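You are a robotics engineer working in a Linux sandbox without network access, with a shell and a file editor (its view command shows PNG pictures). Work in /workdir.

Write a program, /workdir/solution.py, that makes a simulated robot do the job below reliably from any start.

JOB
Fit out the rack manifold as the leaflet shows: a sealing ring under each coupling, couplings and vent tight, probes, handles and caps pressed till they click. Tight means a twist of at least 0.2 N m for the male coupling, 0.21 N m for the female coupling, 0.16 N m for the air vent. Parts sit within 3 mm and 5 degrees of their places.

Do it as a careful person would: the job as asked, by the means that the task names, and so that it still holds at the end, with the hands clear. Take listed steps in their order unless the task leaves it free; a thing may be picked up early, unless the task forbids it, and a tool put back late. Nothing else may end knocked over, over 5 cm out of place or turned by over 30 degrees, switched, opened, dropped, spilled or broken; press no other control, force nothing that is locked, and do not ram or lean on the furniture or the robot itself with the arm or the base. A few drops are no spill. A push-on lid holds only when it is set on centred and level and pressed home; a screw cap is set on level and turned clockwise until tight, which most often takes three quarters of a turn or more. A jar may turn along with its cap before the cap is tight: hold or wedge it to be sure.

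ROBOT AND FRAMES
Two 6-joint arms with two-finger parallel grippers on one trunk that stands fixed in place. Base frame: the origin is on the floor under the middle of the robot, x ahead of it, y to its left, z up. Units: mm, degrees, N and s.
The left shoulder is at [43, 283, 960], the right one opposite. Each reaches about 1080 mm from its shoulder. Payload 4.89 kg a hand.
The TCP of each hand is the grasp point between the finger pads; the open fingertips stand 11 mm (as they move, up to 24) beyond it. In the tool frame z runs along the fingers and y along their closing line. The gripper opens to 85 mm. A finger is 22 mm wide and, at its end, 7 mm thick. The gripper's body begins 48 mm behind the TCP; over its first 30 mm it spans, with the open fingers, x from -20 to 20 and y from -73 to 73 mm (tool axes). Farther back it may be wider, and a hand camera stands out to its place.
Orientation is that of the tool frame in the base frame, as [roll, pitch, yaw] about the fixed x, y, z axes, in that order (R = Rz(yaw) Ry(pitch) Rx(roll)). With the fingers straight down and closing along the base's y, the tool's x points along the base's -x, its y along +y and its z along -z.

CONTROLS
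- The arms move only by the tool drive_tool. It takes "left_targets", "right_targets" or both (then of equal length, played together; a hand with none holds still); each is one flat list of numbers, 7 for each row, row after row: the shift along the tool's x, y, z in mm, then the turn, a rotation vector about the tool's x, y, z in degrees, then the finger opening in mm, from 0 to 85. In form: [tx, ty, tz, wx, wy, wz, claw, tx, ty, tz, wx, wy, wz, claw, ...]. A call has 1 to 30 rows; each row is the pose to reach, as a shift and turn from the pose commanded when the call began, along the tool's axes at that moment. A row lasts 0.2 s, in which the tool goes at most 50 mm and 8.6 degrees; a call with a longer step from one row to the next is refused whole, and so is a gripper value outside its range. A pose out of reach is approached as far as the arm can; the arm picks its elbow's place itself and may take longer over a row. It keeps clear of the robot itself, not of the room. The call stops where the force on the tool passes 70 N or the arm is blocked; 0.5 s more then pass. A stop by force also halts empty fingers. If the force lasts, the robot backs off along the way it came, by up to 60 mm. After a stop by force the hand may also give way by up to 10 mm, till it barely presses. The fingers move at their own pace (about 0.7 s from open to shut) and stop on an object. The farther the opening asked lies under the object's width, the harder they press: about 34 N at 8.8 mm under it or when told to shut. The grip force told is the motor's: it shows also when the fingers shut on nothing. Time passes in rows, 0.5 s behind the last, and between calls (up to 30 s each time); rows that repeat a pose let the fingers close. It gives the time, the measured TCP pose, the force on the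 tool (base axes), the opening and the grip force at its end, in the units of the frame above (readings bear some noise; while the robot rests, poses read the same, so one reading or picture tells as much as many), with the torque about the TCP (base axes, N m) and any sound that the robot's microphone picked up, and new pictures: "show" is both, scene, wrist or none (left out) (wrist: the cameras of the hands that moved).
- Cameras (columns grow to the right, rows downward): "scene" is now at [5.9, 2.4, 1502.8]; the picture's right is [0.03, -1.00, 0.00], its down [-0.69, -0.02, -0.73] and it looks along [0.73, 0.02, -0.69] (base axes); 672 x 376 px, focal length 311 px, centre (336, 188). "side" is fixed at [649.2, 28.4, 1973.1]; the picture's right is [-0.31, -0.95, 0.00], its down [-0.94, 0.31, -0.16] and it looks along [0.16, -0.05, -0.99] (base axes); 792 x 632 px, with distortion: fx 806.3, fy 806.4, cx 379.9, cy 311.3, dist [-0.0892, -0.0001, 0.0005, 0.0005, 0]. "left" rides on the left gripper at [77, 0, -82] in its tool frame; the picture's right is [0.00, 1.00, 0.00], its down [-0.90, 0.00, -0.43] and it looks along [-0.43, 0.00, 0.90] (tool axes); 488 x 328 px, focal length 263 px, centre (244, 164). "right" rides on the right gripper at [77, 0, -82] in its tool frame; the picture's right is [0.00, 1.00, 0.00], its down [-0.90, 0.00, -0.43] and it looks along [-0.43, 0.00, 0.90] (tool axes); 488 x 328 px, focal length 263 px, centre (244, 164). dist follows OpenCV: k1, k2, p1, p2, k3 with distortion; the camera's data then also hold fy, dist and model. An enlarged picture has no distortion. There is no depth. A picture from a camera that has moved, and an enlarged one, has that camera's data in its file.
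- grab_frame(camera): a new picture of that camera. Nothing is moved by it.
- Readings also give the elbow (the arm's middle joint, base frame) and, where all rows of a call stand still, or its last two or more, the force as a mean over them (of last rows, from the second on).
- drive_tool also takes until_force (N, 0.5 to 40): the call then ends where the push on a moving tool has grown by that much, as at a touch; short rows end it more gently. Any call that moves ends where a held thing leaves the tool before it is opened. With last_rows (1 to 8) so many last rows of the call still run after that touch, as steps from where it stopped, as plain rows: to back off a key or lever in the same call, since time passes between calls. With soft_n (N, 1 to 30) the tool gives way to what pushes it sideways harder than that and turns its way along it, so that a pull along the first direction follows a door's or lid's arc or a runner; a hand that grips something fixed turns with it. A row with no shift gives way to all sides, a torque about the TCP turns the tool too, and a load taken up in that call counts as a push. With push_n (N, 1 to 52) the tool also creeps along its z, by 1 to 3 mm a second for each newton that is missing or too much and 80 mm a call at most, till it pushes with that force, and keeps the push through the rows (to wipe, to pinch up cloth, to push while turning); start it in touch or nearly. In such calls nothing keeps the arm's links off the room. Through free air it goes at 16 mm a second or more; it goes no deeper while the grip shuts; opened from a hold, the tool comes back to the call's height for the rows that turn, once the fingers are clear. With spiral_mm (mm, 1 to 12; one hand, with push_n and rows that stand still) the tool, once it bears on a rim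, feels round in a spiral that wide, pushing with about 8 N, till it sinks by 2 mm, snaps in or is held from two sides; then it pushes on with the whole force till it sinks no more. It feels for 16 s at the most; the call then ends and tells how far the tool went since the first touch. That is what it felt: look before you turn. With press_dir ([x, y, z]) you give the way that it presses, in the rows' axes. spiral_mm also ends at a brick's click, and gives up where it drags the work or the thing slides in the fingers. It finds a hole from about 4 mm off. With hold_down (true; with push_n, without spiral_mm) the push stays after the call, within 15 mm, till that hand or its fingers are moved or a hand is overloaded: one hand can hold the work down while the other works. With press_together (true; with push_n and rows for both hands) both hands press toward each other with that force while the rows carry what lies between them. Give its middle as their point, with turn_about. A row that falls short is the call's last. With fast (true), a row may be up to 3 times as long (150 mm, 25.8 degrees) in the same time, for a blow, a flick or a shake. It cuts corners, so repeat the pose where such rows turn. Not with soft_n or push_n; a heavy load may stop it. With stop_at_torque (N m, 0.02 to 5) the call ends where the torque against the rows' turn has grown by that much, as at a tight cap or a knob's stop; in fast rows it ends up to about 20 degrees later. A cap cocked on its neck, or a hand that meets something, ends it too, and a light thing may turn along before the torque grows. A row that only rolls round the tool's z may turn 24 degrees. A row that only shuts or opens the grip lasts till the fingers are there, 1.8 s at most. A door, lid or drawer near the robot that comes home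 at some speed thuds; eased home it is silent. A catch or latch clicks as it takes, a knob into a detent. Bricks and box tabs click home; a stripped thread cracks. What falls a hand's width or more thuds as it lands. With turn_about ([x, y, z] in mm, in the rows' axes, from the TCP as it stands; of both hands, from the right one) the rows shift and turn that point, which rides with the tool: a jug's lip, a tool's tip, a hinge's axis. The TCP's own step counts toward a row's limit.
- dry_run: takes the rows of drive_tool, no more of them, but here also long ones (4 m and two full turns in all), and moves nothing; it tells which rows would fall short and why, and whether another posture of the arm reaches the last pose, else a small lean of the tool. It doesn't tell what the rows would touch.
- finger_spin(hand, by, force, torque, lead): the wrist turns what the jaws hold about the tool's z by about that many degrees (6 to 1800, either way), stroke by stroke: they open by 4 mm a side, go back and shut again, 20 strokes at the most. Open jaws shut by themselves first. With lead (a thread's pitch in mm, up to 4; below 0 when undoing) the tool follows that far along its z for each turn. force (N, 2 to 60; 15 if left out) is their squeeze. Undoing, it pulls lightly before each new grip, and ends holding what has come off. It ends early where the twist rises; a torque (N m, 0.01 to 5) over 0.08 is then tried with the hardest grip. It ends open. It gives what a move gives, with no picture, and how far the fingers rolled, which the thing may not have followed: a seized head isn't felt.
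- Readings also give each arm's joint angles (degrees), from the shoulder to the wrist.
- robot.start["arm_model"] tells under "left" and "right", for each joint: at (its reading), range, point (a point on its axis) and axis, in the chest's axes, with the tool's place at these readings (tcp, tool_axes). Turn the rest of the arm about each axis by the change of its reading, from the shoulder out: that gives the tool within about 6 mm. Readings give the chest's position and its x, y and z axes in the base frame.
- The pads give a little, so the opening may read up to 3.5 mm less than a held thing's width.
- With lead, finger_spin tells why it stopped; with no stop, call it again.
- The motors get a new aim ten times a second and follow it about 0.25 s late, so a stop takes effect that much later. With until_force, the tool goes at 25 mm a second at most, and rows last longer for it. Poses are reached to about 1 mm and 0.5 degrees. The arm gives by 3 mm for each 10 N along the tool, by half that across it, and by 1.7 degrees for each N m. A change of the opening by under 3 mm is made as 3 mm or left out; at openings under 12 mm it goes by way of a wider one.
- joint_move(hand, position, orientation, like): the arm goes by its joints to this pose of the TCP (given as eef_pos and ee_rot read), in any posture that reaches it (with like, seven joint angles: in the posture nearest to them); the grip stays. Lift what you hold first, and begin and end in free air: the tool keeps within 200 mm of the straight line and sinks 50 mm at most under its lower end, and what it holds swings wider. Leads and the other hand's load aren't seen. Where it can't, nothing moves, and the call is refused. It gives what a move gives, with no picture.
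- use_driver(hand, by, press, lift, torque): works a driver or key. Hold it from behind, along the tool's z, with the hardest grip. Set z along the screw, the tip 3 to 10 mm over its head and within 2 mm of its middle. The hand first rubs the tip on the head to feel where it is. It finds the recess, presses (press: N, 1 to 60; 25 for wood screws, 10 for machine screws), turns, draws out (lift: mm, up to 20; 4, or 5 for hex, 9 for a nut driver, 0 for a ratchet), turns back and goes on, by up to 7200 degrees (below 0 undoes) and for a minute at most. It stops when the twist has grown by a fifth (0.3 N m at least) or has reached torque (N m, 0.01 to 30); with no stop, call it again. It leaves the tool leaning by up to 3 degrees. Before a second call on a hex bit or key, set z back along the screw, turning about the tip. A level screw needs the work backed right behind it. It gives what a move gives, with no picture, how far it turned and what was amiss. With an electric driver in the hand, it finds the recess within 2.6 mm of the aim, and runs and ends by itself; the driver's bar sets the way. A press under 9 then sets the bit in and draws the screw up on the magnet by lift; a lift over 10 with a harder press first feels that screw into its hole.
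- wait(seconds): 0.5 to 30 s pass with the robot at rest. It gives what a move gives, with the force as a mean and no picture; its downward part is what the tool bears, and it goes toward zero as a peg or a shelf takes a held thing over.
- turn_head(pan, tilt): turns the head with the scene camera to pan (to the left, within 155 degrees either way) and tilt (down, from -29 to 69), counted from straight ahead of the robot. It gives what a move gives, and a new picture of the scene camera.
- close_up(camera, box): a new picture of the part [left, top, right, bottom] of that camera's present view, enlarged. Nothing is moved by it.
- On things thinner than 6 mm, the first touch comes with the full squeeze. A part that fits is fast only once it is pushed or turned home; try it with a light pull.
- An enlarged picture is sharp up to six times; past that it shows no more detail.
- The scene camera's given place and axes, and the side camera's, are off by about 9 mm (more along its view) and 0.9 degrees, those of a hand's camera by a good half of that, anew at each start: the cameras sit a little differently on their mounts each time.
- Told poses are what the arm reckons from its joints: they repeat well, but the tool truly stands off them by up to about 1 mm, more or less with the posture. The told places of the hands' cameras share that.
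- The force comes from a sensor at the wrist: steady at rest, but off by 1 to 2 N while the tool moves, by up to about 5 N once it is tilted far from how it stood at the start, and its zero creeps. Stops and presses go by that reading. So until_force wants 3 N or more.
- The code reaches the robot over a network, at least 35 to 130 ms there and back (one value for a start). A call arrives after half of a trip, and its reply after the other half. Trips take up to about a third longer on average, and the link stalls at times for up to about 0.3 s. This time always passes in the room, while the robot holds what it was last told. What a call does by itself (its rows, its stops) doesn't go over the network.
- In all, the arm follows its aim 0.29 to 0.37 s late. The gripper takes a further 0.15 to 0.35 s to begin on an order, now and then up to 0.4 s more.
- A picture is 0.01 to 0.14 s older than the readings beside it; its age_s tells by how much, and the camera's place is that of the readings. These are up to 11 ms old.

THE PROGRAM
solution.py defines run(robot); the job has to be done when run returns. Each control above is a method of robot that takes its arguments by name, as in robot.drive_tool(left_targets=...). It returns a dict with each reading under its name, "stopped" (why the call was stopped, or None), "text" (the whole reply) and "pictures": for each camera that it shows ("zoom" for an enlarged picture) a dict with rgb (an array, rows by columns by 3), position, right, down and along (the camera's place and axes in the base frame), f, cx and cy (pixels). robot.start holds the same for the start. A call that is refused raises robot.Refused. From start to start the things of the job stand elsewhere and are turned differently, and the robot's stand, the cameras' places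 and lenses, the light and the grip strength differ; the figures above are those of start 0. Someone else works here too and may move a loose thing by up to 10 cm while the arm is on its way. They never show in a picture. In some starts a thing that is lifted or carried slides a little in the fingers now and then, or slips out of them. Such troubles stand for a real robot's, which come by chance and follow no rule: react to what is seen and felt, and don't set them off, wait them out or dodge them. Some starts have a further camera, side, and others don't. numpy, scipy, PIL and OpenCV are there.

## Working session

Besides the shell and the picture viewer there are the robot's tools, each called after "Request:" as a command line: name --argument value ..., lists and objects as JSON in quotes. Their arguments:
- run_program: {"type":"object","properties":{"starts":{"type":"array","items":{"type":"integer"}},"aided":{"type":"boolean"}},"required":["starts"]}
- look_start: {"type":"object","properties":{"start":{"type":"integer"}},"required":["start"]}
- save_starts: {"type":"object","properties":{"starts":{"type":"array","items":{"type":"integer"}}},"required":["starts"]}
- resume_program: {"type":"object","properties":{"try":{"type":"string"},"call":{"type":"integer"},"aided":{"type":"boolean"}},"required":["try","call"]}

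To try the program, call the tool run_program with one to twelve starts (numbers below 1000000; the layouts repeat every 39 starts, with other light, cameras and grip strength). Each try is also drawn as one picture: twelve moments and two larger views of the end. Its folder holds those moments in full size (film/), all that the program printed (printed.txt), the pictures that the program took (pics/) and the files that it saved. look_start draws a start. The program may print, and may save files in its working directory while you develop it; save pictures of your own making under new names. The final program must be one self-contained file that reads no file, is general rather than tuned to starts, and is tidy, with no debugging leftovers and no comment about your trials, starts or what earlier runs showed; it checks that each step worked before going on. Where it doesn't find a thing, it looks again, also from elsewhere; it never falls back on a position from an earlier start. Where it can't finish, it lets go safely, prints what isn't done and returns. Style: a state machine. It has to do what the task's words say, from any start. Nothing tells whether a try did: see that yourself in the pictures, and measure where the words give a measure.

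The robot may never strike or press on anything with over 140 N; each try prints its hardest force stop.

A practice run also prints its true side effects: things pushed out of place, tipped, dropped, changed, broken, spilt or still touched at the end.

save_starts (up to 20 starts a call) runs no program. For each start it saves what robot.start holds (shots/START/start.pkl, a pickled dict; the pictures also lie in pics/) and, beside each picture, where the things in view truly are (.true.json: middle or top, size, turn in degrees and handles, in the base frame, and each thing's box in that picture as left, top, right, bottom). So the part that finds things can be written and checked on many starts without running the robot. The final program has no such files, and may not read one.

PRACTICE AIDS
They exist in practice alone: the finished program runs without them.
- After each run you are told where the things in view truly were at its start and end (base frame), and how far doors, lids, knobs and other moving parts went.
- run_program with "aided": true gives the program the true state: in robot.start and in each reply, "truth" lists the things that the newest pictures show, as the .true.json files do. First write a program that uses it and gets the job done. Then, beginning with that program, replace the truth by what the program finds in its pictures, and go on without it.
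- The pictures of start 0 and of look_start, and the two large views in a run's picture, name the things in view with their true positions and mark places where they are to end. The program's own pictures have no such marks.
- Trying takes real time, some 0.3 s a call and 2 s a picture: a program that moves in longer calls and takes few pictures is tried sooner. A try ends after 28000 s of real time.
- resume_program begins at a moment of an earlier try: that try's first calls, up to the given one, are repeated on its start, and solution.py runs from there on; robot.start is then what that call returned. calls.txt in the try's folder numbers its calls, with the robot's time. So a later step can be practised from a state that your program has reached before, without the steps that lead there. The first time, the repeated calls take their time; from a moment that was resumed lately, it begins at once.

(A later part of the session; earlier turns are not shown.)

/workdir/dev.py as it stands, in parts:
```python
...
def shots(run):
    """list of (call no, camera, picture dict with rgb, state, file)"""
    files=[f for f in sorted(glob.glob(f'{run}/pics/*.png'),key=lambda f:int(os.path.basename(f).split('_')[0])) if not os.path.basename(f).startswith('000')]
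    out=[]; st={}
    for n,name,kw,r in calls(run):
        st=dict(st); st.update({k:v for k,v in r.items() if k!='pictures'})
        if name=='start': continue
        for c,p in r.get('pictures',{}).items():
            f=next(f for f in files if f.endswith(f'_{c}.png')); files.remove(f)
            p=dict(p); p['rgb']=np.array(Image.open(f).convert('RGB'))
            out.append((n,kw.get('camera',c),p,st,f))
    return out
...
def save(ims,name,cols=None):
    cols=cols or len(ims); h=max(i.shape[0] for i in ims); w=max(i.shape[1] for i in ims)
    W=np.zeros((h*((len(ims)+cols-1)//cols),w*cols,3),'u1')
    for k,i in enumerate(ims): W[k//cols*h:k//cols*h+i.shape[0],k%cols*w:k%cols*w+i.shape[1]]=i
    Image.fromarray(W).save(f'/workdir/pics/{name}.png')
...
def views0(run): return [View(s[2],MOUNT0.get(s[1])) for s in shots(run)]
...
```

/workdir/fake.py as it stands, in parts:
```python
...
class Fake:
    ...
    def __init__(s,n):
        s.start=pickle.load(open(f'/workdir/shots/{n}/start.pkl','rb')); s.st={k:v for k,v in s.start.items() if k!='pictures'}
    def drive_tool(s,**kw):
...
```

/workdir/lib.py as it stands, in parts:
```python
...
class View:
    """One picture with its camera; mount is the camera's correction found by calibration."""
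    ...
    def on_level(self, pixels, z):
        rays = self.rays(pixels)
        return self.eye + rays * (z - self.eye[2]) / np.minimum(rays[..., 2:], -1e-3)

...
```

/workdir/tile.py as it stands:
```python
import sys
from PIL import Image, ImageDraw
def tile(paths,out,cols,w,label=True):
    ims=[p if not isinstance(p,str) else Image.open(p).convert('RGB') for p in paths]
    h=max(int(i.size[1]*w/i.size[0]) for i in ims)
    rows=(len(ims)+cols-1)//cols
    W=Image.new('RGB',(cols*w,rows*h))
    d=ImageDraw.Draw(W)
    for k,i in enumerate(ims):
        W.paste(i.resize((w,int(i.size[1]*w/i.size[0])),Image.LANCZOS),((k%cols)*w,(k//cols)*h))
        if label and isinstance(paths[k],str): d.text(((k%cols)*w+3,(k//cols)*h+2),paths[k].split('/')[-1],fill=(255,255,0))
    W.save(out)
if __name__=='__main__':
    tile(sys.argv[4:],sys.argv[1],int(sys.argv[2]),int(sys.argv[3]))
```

View /workdir/pics/m1.png

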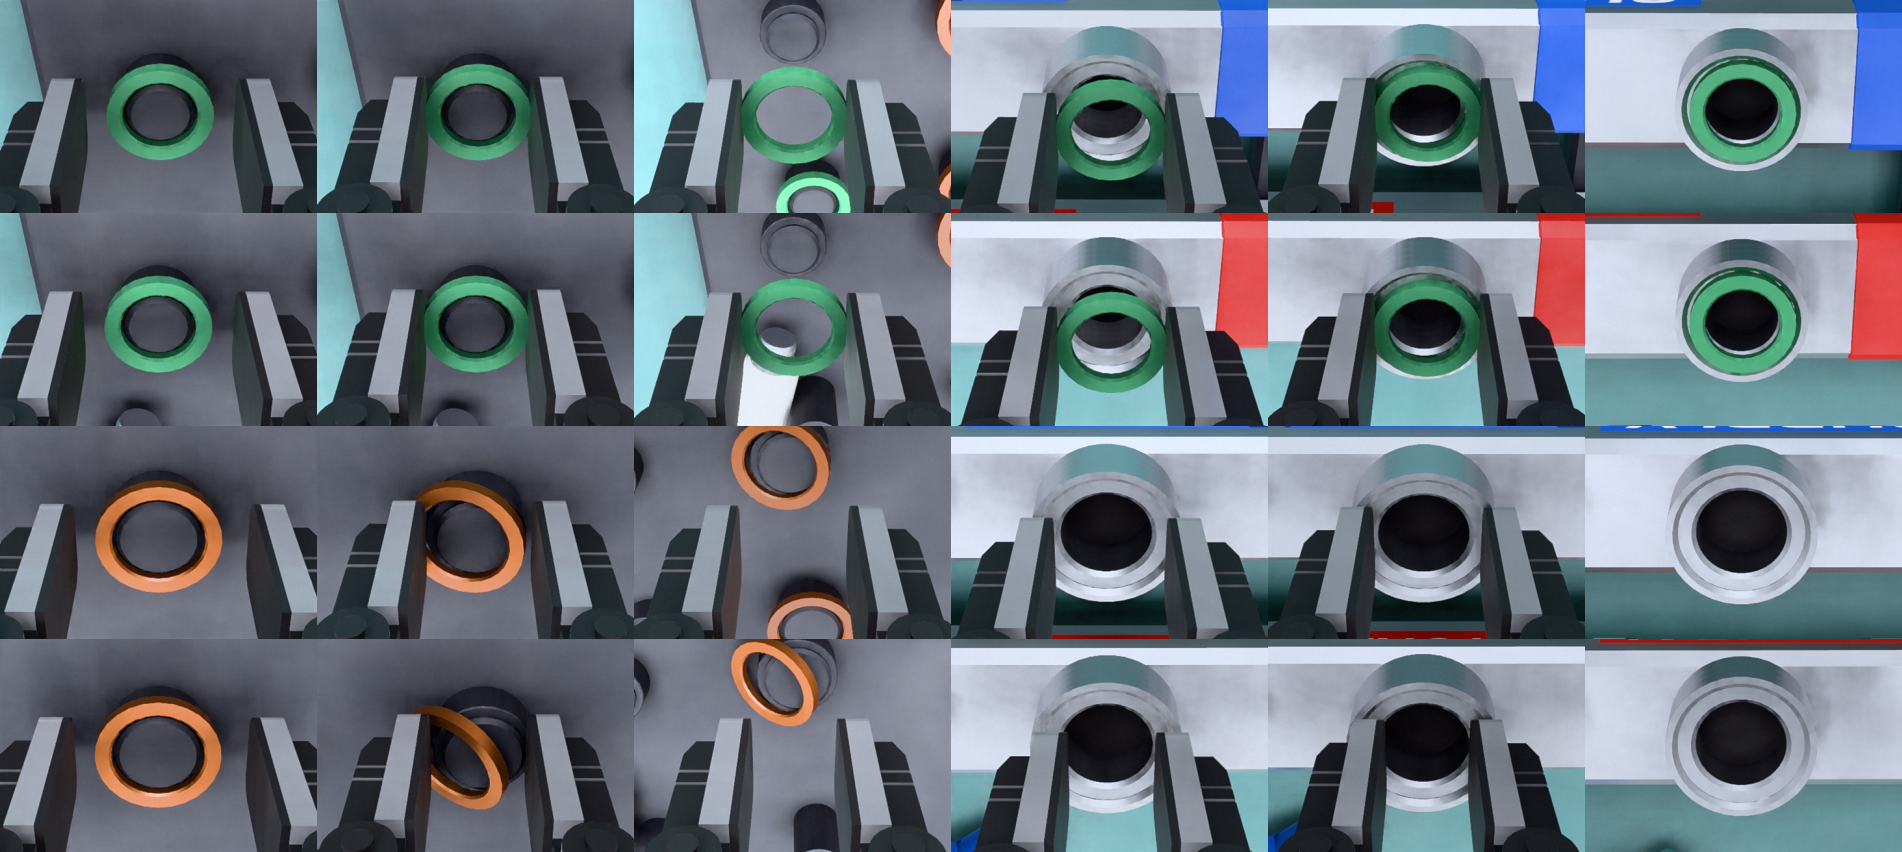

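```bash
cd /workdir
cat > t3.py <<'EOF'
from dev import *
H=[np.zeros((400,400)),np.zeros((400,400))]; T=[]
for n in range(40):
    st=pickle.load(open(f'shots/{n}/start.pkl','rb'))
    for c in ('scene','left','right'):
        v=View(st['pictures'][c]); px=np.stack(np.meshgrid(np.arange(v.size[0]),np.arange(v.size[1])),-1)
        P=v.on_level(px,750); m=(P[...,0]>520)&(P[...,0]<960)&(abs(P[...,1])<560)
        if m.sum()<500: continue
        l=np.log(cv2.GaussianBlur(v.rgb.astype('f4'),(0,0),0.6)+12)[m]
        u=np.stack([l[:,0]-l[:,1],l[:,2]-l[:,1]],1)
        t=(u[:,0]<-0.15)&(u[:,1]>-0.35)&(u[:,1]<0.3)
        if t.sum()<300: continue
        tab=np.median(l[t],0); T.append([tab[0]-tab[1],tab[2]-tab[1],np.exp(tab[1])-12,c=='scene'])
        for h,w in zip(H,(u,u-[tab[0]-tab[1],tab[2]-tab[1]]+[-0.45,0])):
            h+=np.histogram2d(w[:,1],w[:,0],400,[[-2,2],[-1.7,2.3]])[0]
T=np.array(T); print(len(T)); print(np.percentile(T[T[:,3]==1],[0,5,50,95,100],axis=0)); print(np.percentile(T[T[:,3]==0],[0,5,50,95,100],axis=0))
ims=[]
for h in H:
    im=cv2.applyColorMap(cv2.resize((np.log1p(h)/np.log1p(3000)*255).clip(0,255).astype('u1'),None,fx=1.6,fy=1.6),cv2.COLORMAP_TURBO)[...,::-1].copy()
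    for k in np.arange(-1.5,2.1,0.5):
        x=int((k+1.7)*160); y=int((k+2)*160); cv2.line(im,(x,0),(x,640),(128,128,128),1); cv2.line(im,(0,y),(640,y),(128,128,128),1); cv2.putText(im,str(k),(x,10),0,0.35,(255,255,255)); cv2.putText(im,str(k),(0,y),0,0.35,(255,255,255))
    ims.append(im)
save(ims,'m1')
EOF
python3 t3.py
```

```text
120
[[ -0.52  -0.13  75.62   1.  ]
 [ -0.49  -0.1   77.78   1.  ]
 [ -0.41  -0.01 102.     1.  ]
 [ -0.3    0.05 126.46   1.  ]
 [ -0.25   0.07 131.01   1.  ]]
[[ -0.44  -0.12  94.13   0.  ]
 [ -0.41  -0.09  99.18   0.  ]
 [ -0.32  -0.01 116.66   0.  ]
 [ -0.23   0.06 141.28   0.  ]
 [ -0.22   0.08 151.73   0.  ]]
```

View /workdir/pics/m1.png

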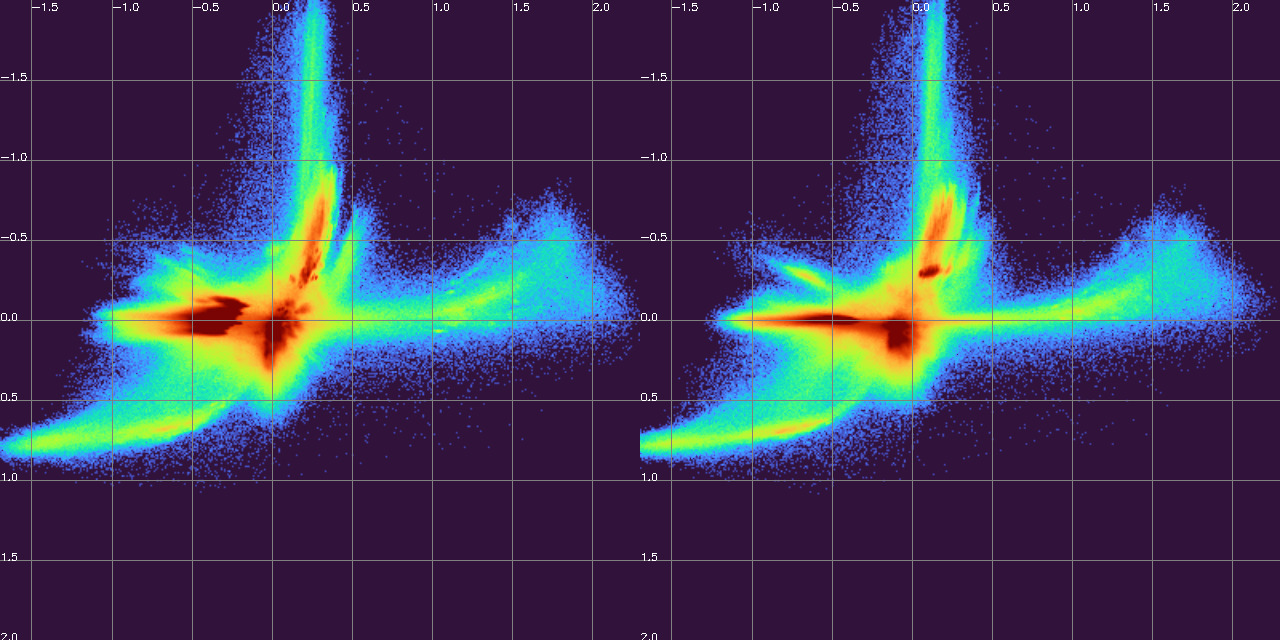

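```bash
cd /workdir && cat > t3.py <<'EOF'
from dev import *
V=views0('runs/008_start0')
ims=[]
idx=(20,21,22,23,24,25,42,43,30,52)
for i in idx:
    v=V[i]; l=np.log(cv2.GaussianBlur(v.rgb.astype('f4'),(0,0),0.8)+12); u=l[...,0]-l[...,1]; w=l[...,2]-l[...,1]
    t=(u<-0.2)&(abs(w)<0.2); k=(abs(u)<0.12)&(abs(w)<0.25)
    print(i,t.mean().round(2),np.median(v.rgb[t],0),np.median(u[t]).round(2),np.median(w[t]).round(2),k.mean().round(2),np.median(v.rgb[k],0),np.median(u[k]).round(2),np.median(w[k]).round(2))
    a=cv2.applyColorMap(((u+0.6)/0.9*255).clip(0,255).astype('u1'),cv2.COLORMAP_TURBO)[...,::-1]
    ims+=[cv2.resize(x,None,fx=.75,fy=.75,interpolation=cv2.INTER_AREA) for x in (v.rgb,a)]
save(ims,'m1',4)
EOF
python3 t3.py
```

```text
20 0.09 [ 86. 117. 118.] -0.27 0.01 0.82 [64. 63. 69.] 0.02 0.08
21 0.1 [118. 154. 156.] -0.25 0.01 0.76 [79. 77. 84.] 0.02 0.07
22 0.25 [ 77. 103. 105.] -0.28 0.01 0.58 [58. 56. 62.] 0.03 0.09
23 0.45 [ 89. 121. 122.] -0.3 0.01 0.4 [58. 57. 63.] 0.03 0.09
24 0.83 [ 76. 105. 106.] -0.28 0.01 0.0 [16. 13. 17.] 0.08 0.14
25 0.78 [ 86. 119. 120.] -0.29 0.01 0.04 [45. 44. 53.] 0.02 0.13
42 0.92 [ 66. 103. 108.] -0.38 0.04 0.08 [167. 168. 171.] -0.01 0.02
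43 0.94 [ 79. 120. 126.] -0.37 0.04 0.05 [205. 210. 219.] -0.02 0.04
30 0.47 [ 76. 110. 110.] -0.33 0.01 0.45 [53. 51. 58.] 0.02 0.1
52 0.47 [ 78. 117. 123.] -0.37 0.05 0.38 [54. 55. 65.] -0.02 0.14
```

View /workdir/pics/m1.png

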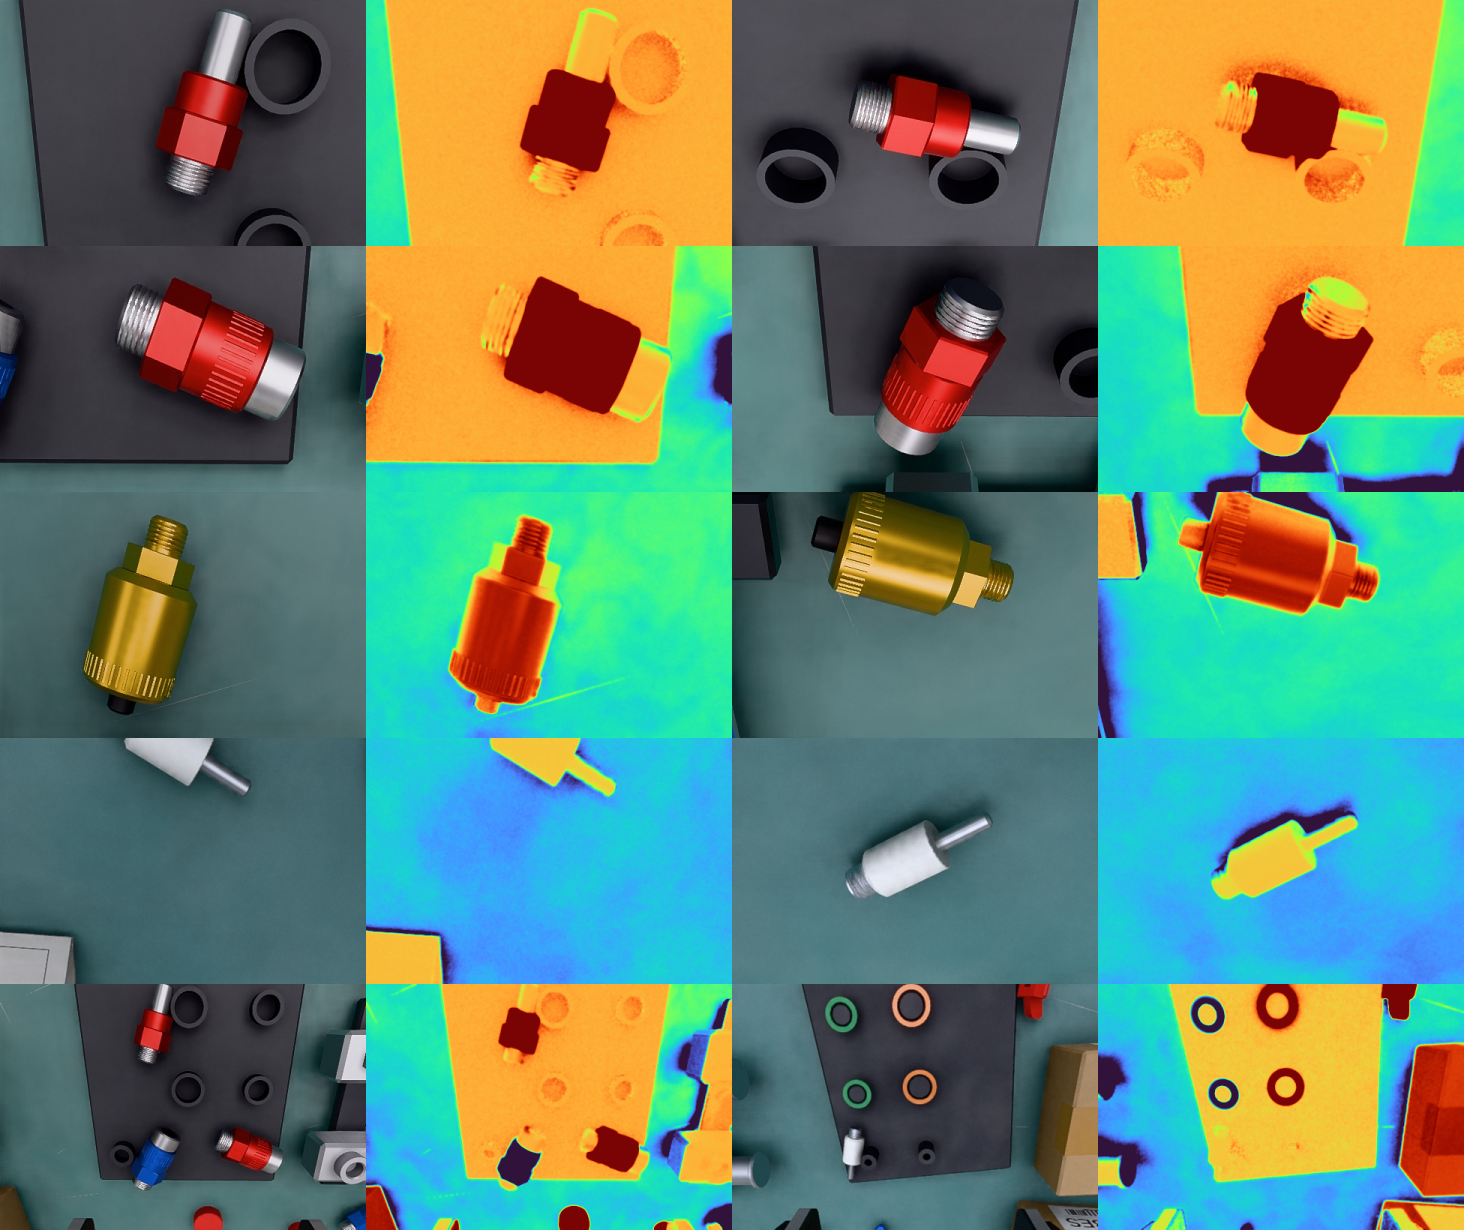

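```bash
cd /workdir && cat > t3.py <<'EOF'
from dev import *
import collections
S=collections.defaultdict(set); TL=collections.defaultdict(list)
for n in range(39):
    seen={}
    for f in glob.glob(f'shots/{n}/pics/*.true.json'):
        for t in json.load(open(f))['things']: seen[(t['name'],tuple(t['centre']))]=t
    for t in seen.values():
        S[t['name']].add(tuple(t['size']))
        nominal={'male coupling':94,'female coupling':90,'temperature probe':90,'valve handle':90}.get(t['name'],0)
        if abs(t['tilt']-nominal)>5: TL[t['name']].append((n,t['tilt'],int(t['centre'][2])))
        if t['name']=='rack manifold': S['mz'].add(t['centre'][2])
        if 'ring' in t['name']: S['rz'].add(t['centre'][2])
print(dict(S))
for k,v in TL.items(): print(k,v)
EOF
python3 t3.py; python3 -c "
from dev import *
V=views0('runs/008_start0')
save([V[i].rgb for i in (26,27,28,29,44,46,18,17,54,55,56,53)],'m1',4)
"
```

```text
{'rack manifold': {(334.0, 165.0, 74.0)}, 'mz': {777.0}, 'small sealing ring': {(24.0, 24.0, 3.0)}, 'rz': {761.0}, 'large sealing ring': {(29.0, 29.0, 3.0)}, 'male coupling': {(24.0, 28.0, 57.0)}, 'small dust cap': {(21.0, 21.0, 20.0)}, 'female coupling': {(28.0, 32.0, 61.0)}, 'large dust cap': {(32.0, 32.0, 15.0)}, 'temperature probe': {(18.0, 18.0, 55.0)}, 'valve handle': {(50.0, 15.0, 23.0)}}
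male coupling [(8, 102, 753), (10, 82, 754), (11, 85, 755), (23, 83, 754), (26, 66, 758), (31, 101, 753), (32, 111, 756), (36, 103, 753)]
small dust cap [(8, 90, 751), (11, 89, 750), (16, 90, 751), (30, 89, 750), (34, 89, 750), (36, 89, 750)]
female coupling [(9, 110, 762), (13, 68, 760), (15, 98, 756), (17, 72, 759), (21, 82, 759), (22, 81, 758), (24, 98, 756), (25, 67, 761)]
large dust cap [(11, 34, 755), (15, 27, 754), (17, 29, 754), (23, 24, 753), (25, 26, 754), (29, 28, 754), (30, 32, 755), (35, 21, 753)]
temperature probe [(16, 76, 750), (20, 98, 751), (30, 99, 751), (35, 98, 751)]
valve handle [(35, 77, 754)]
```

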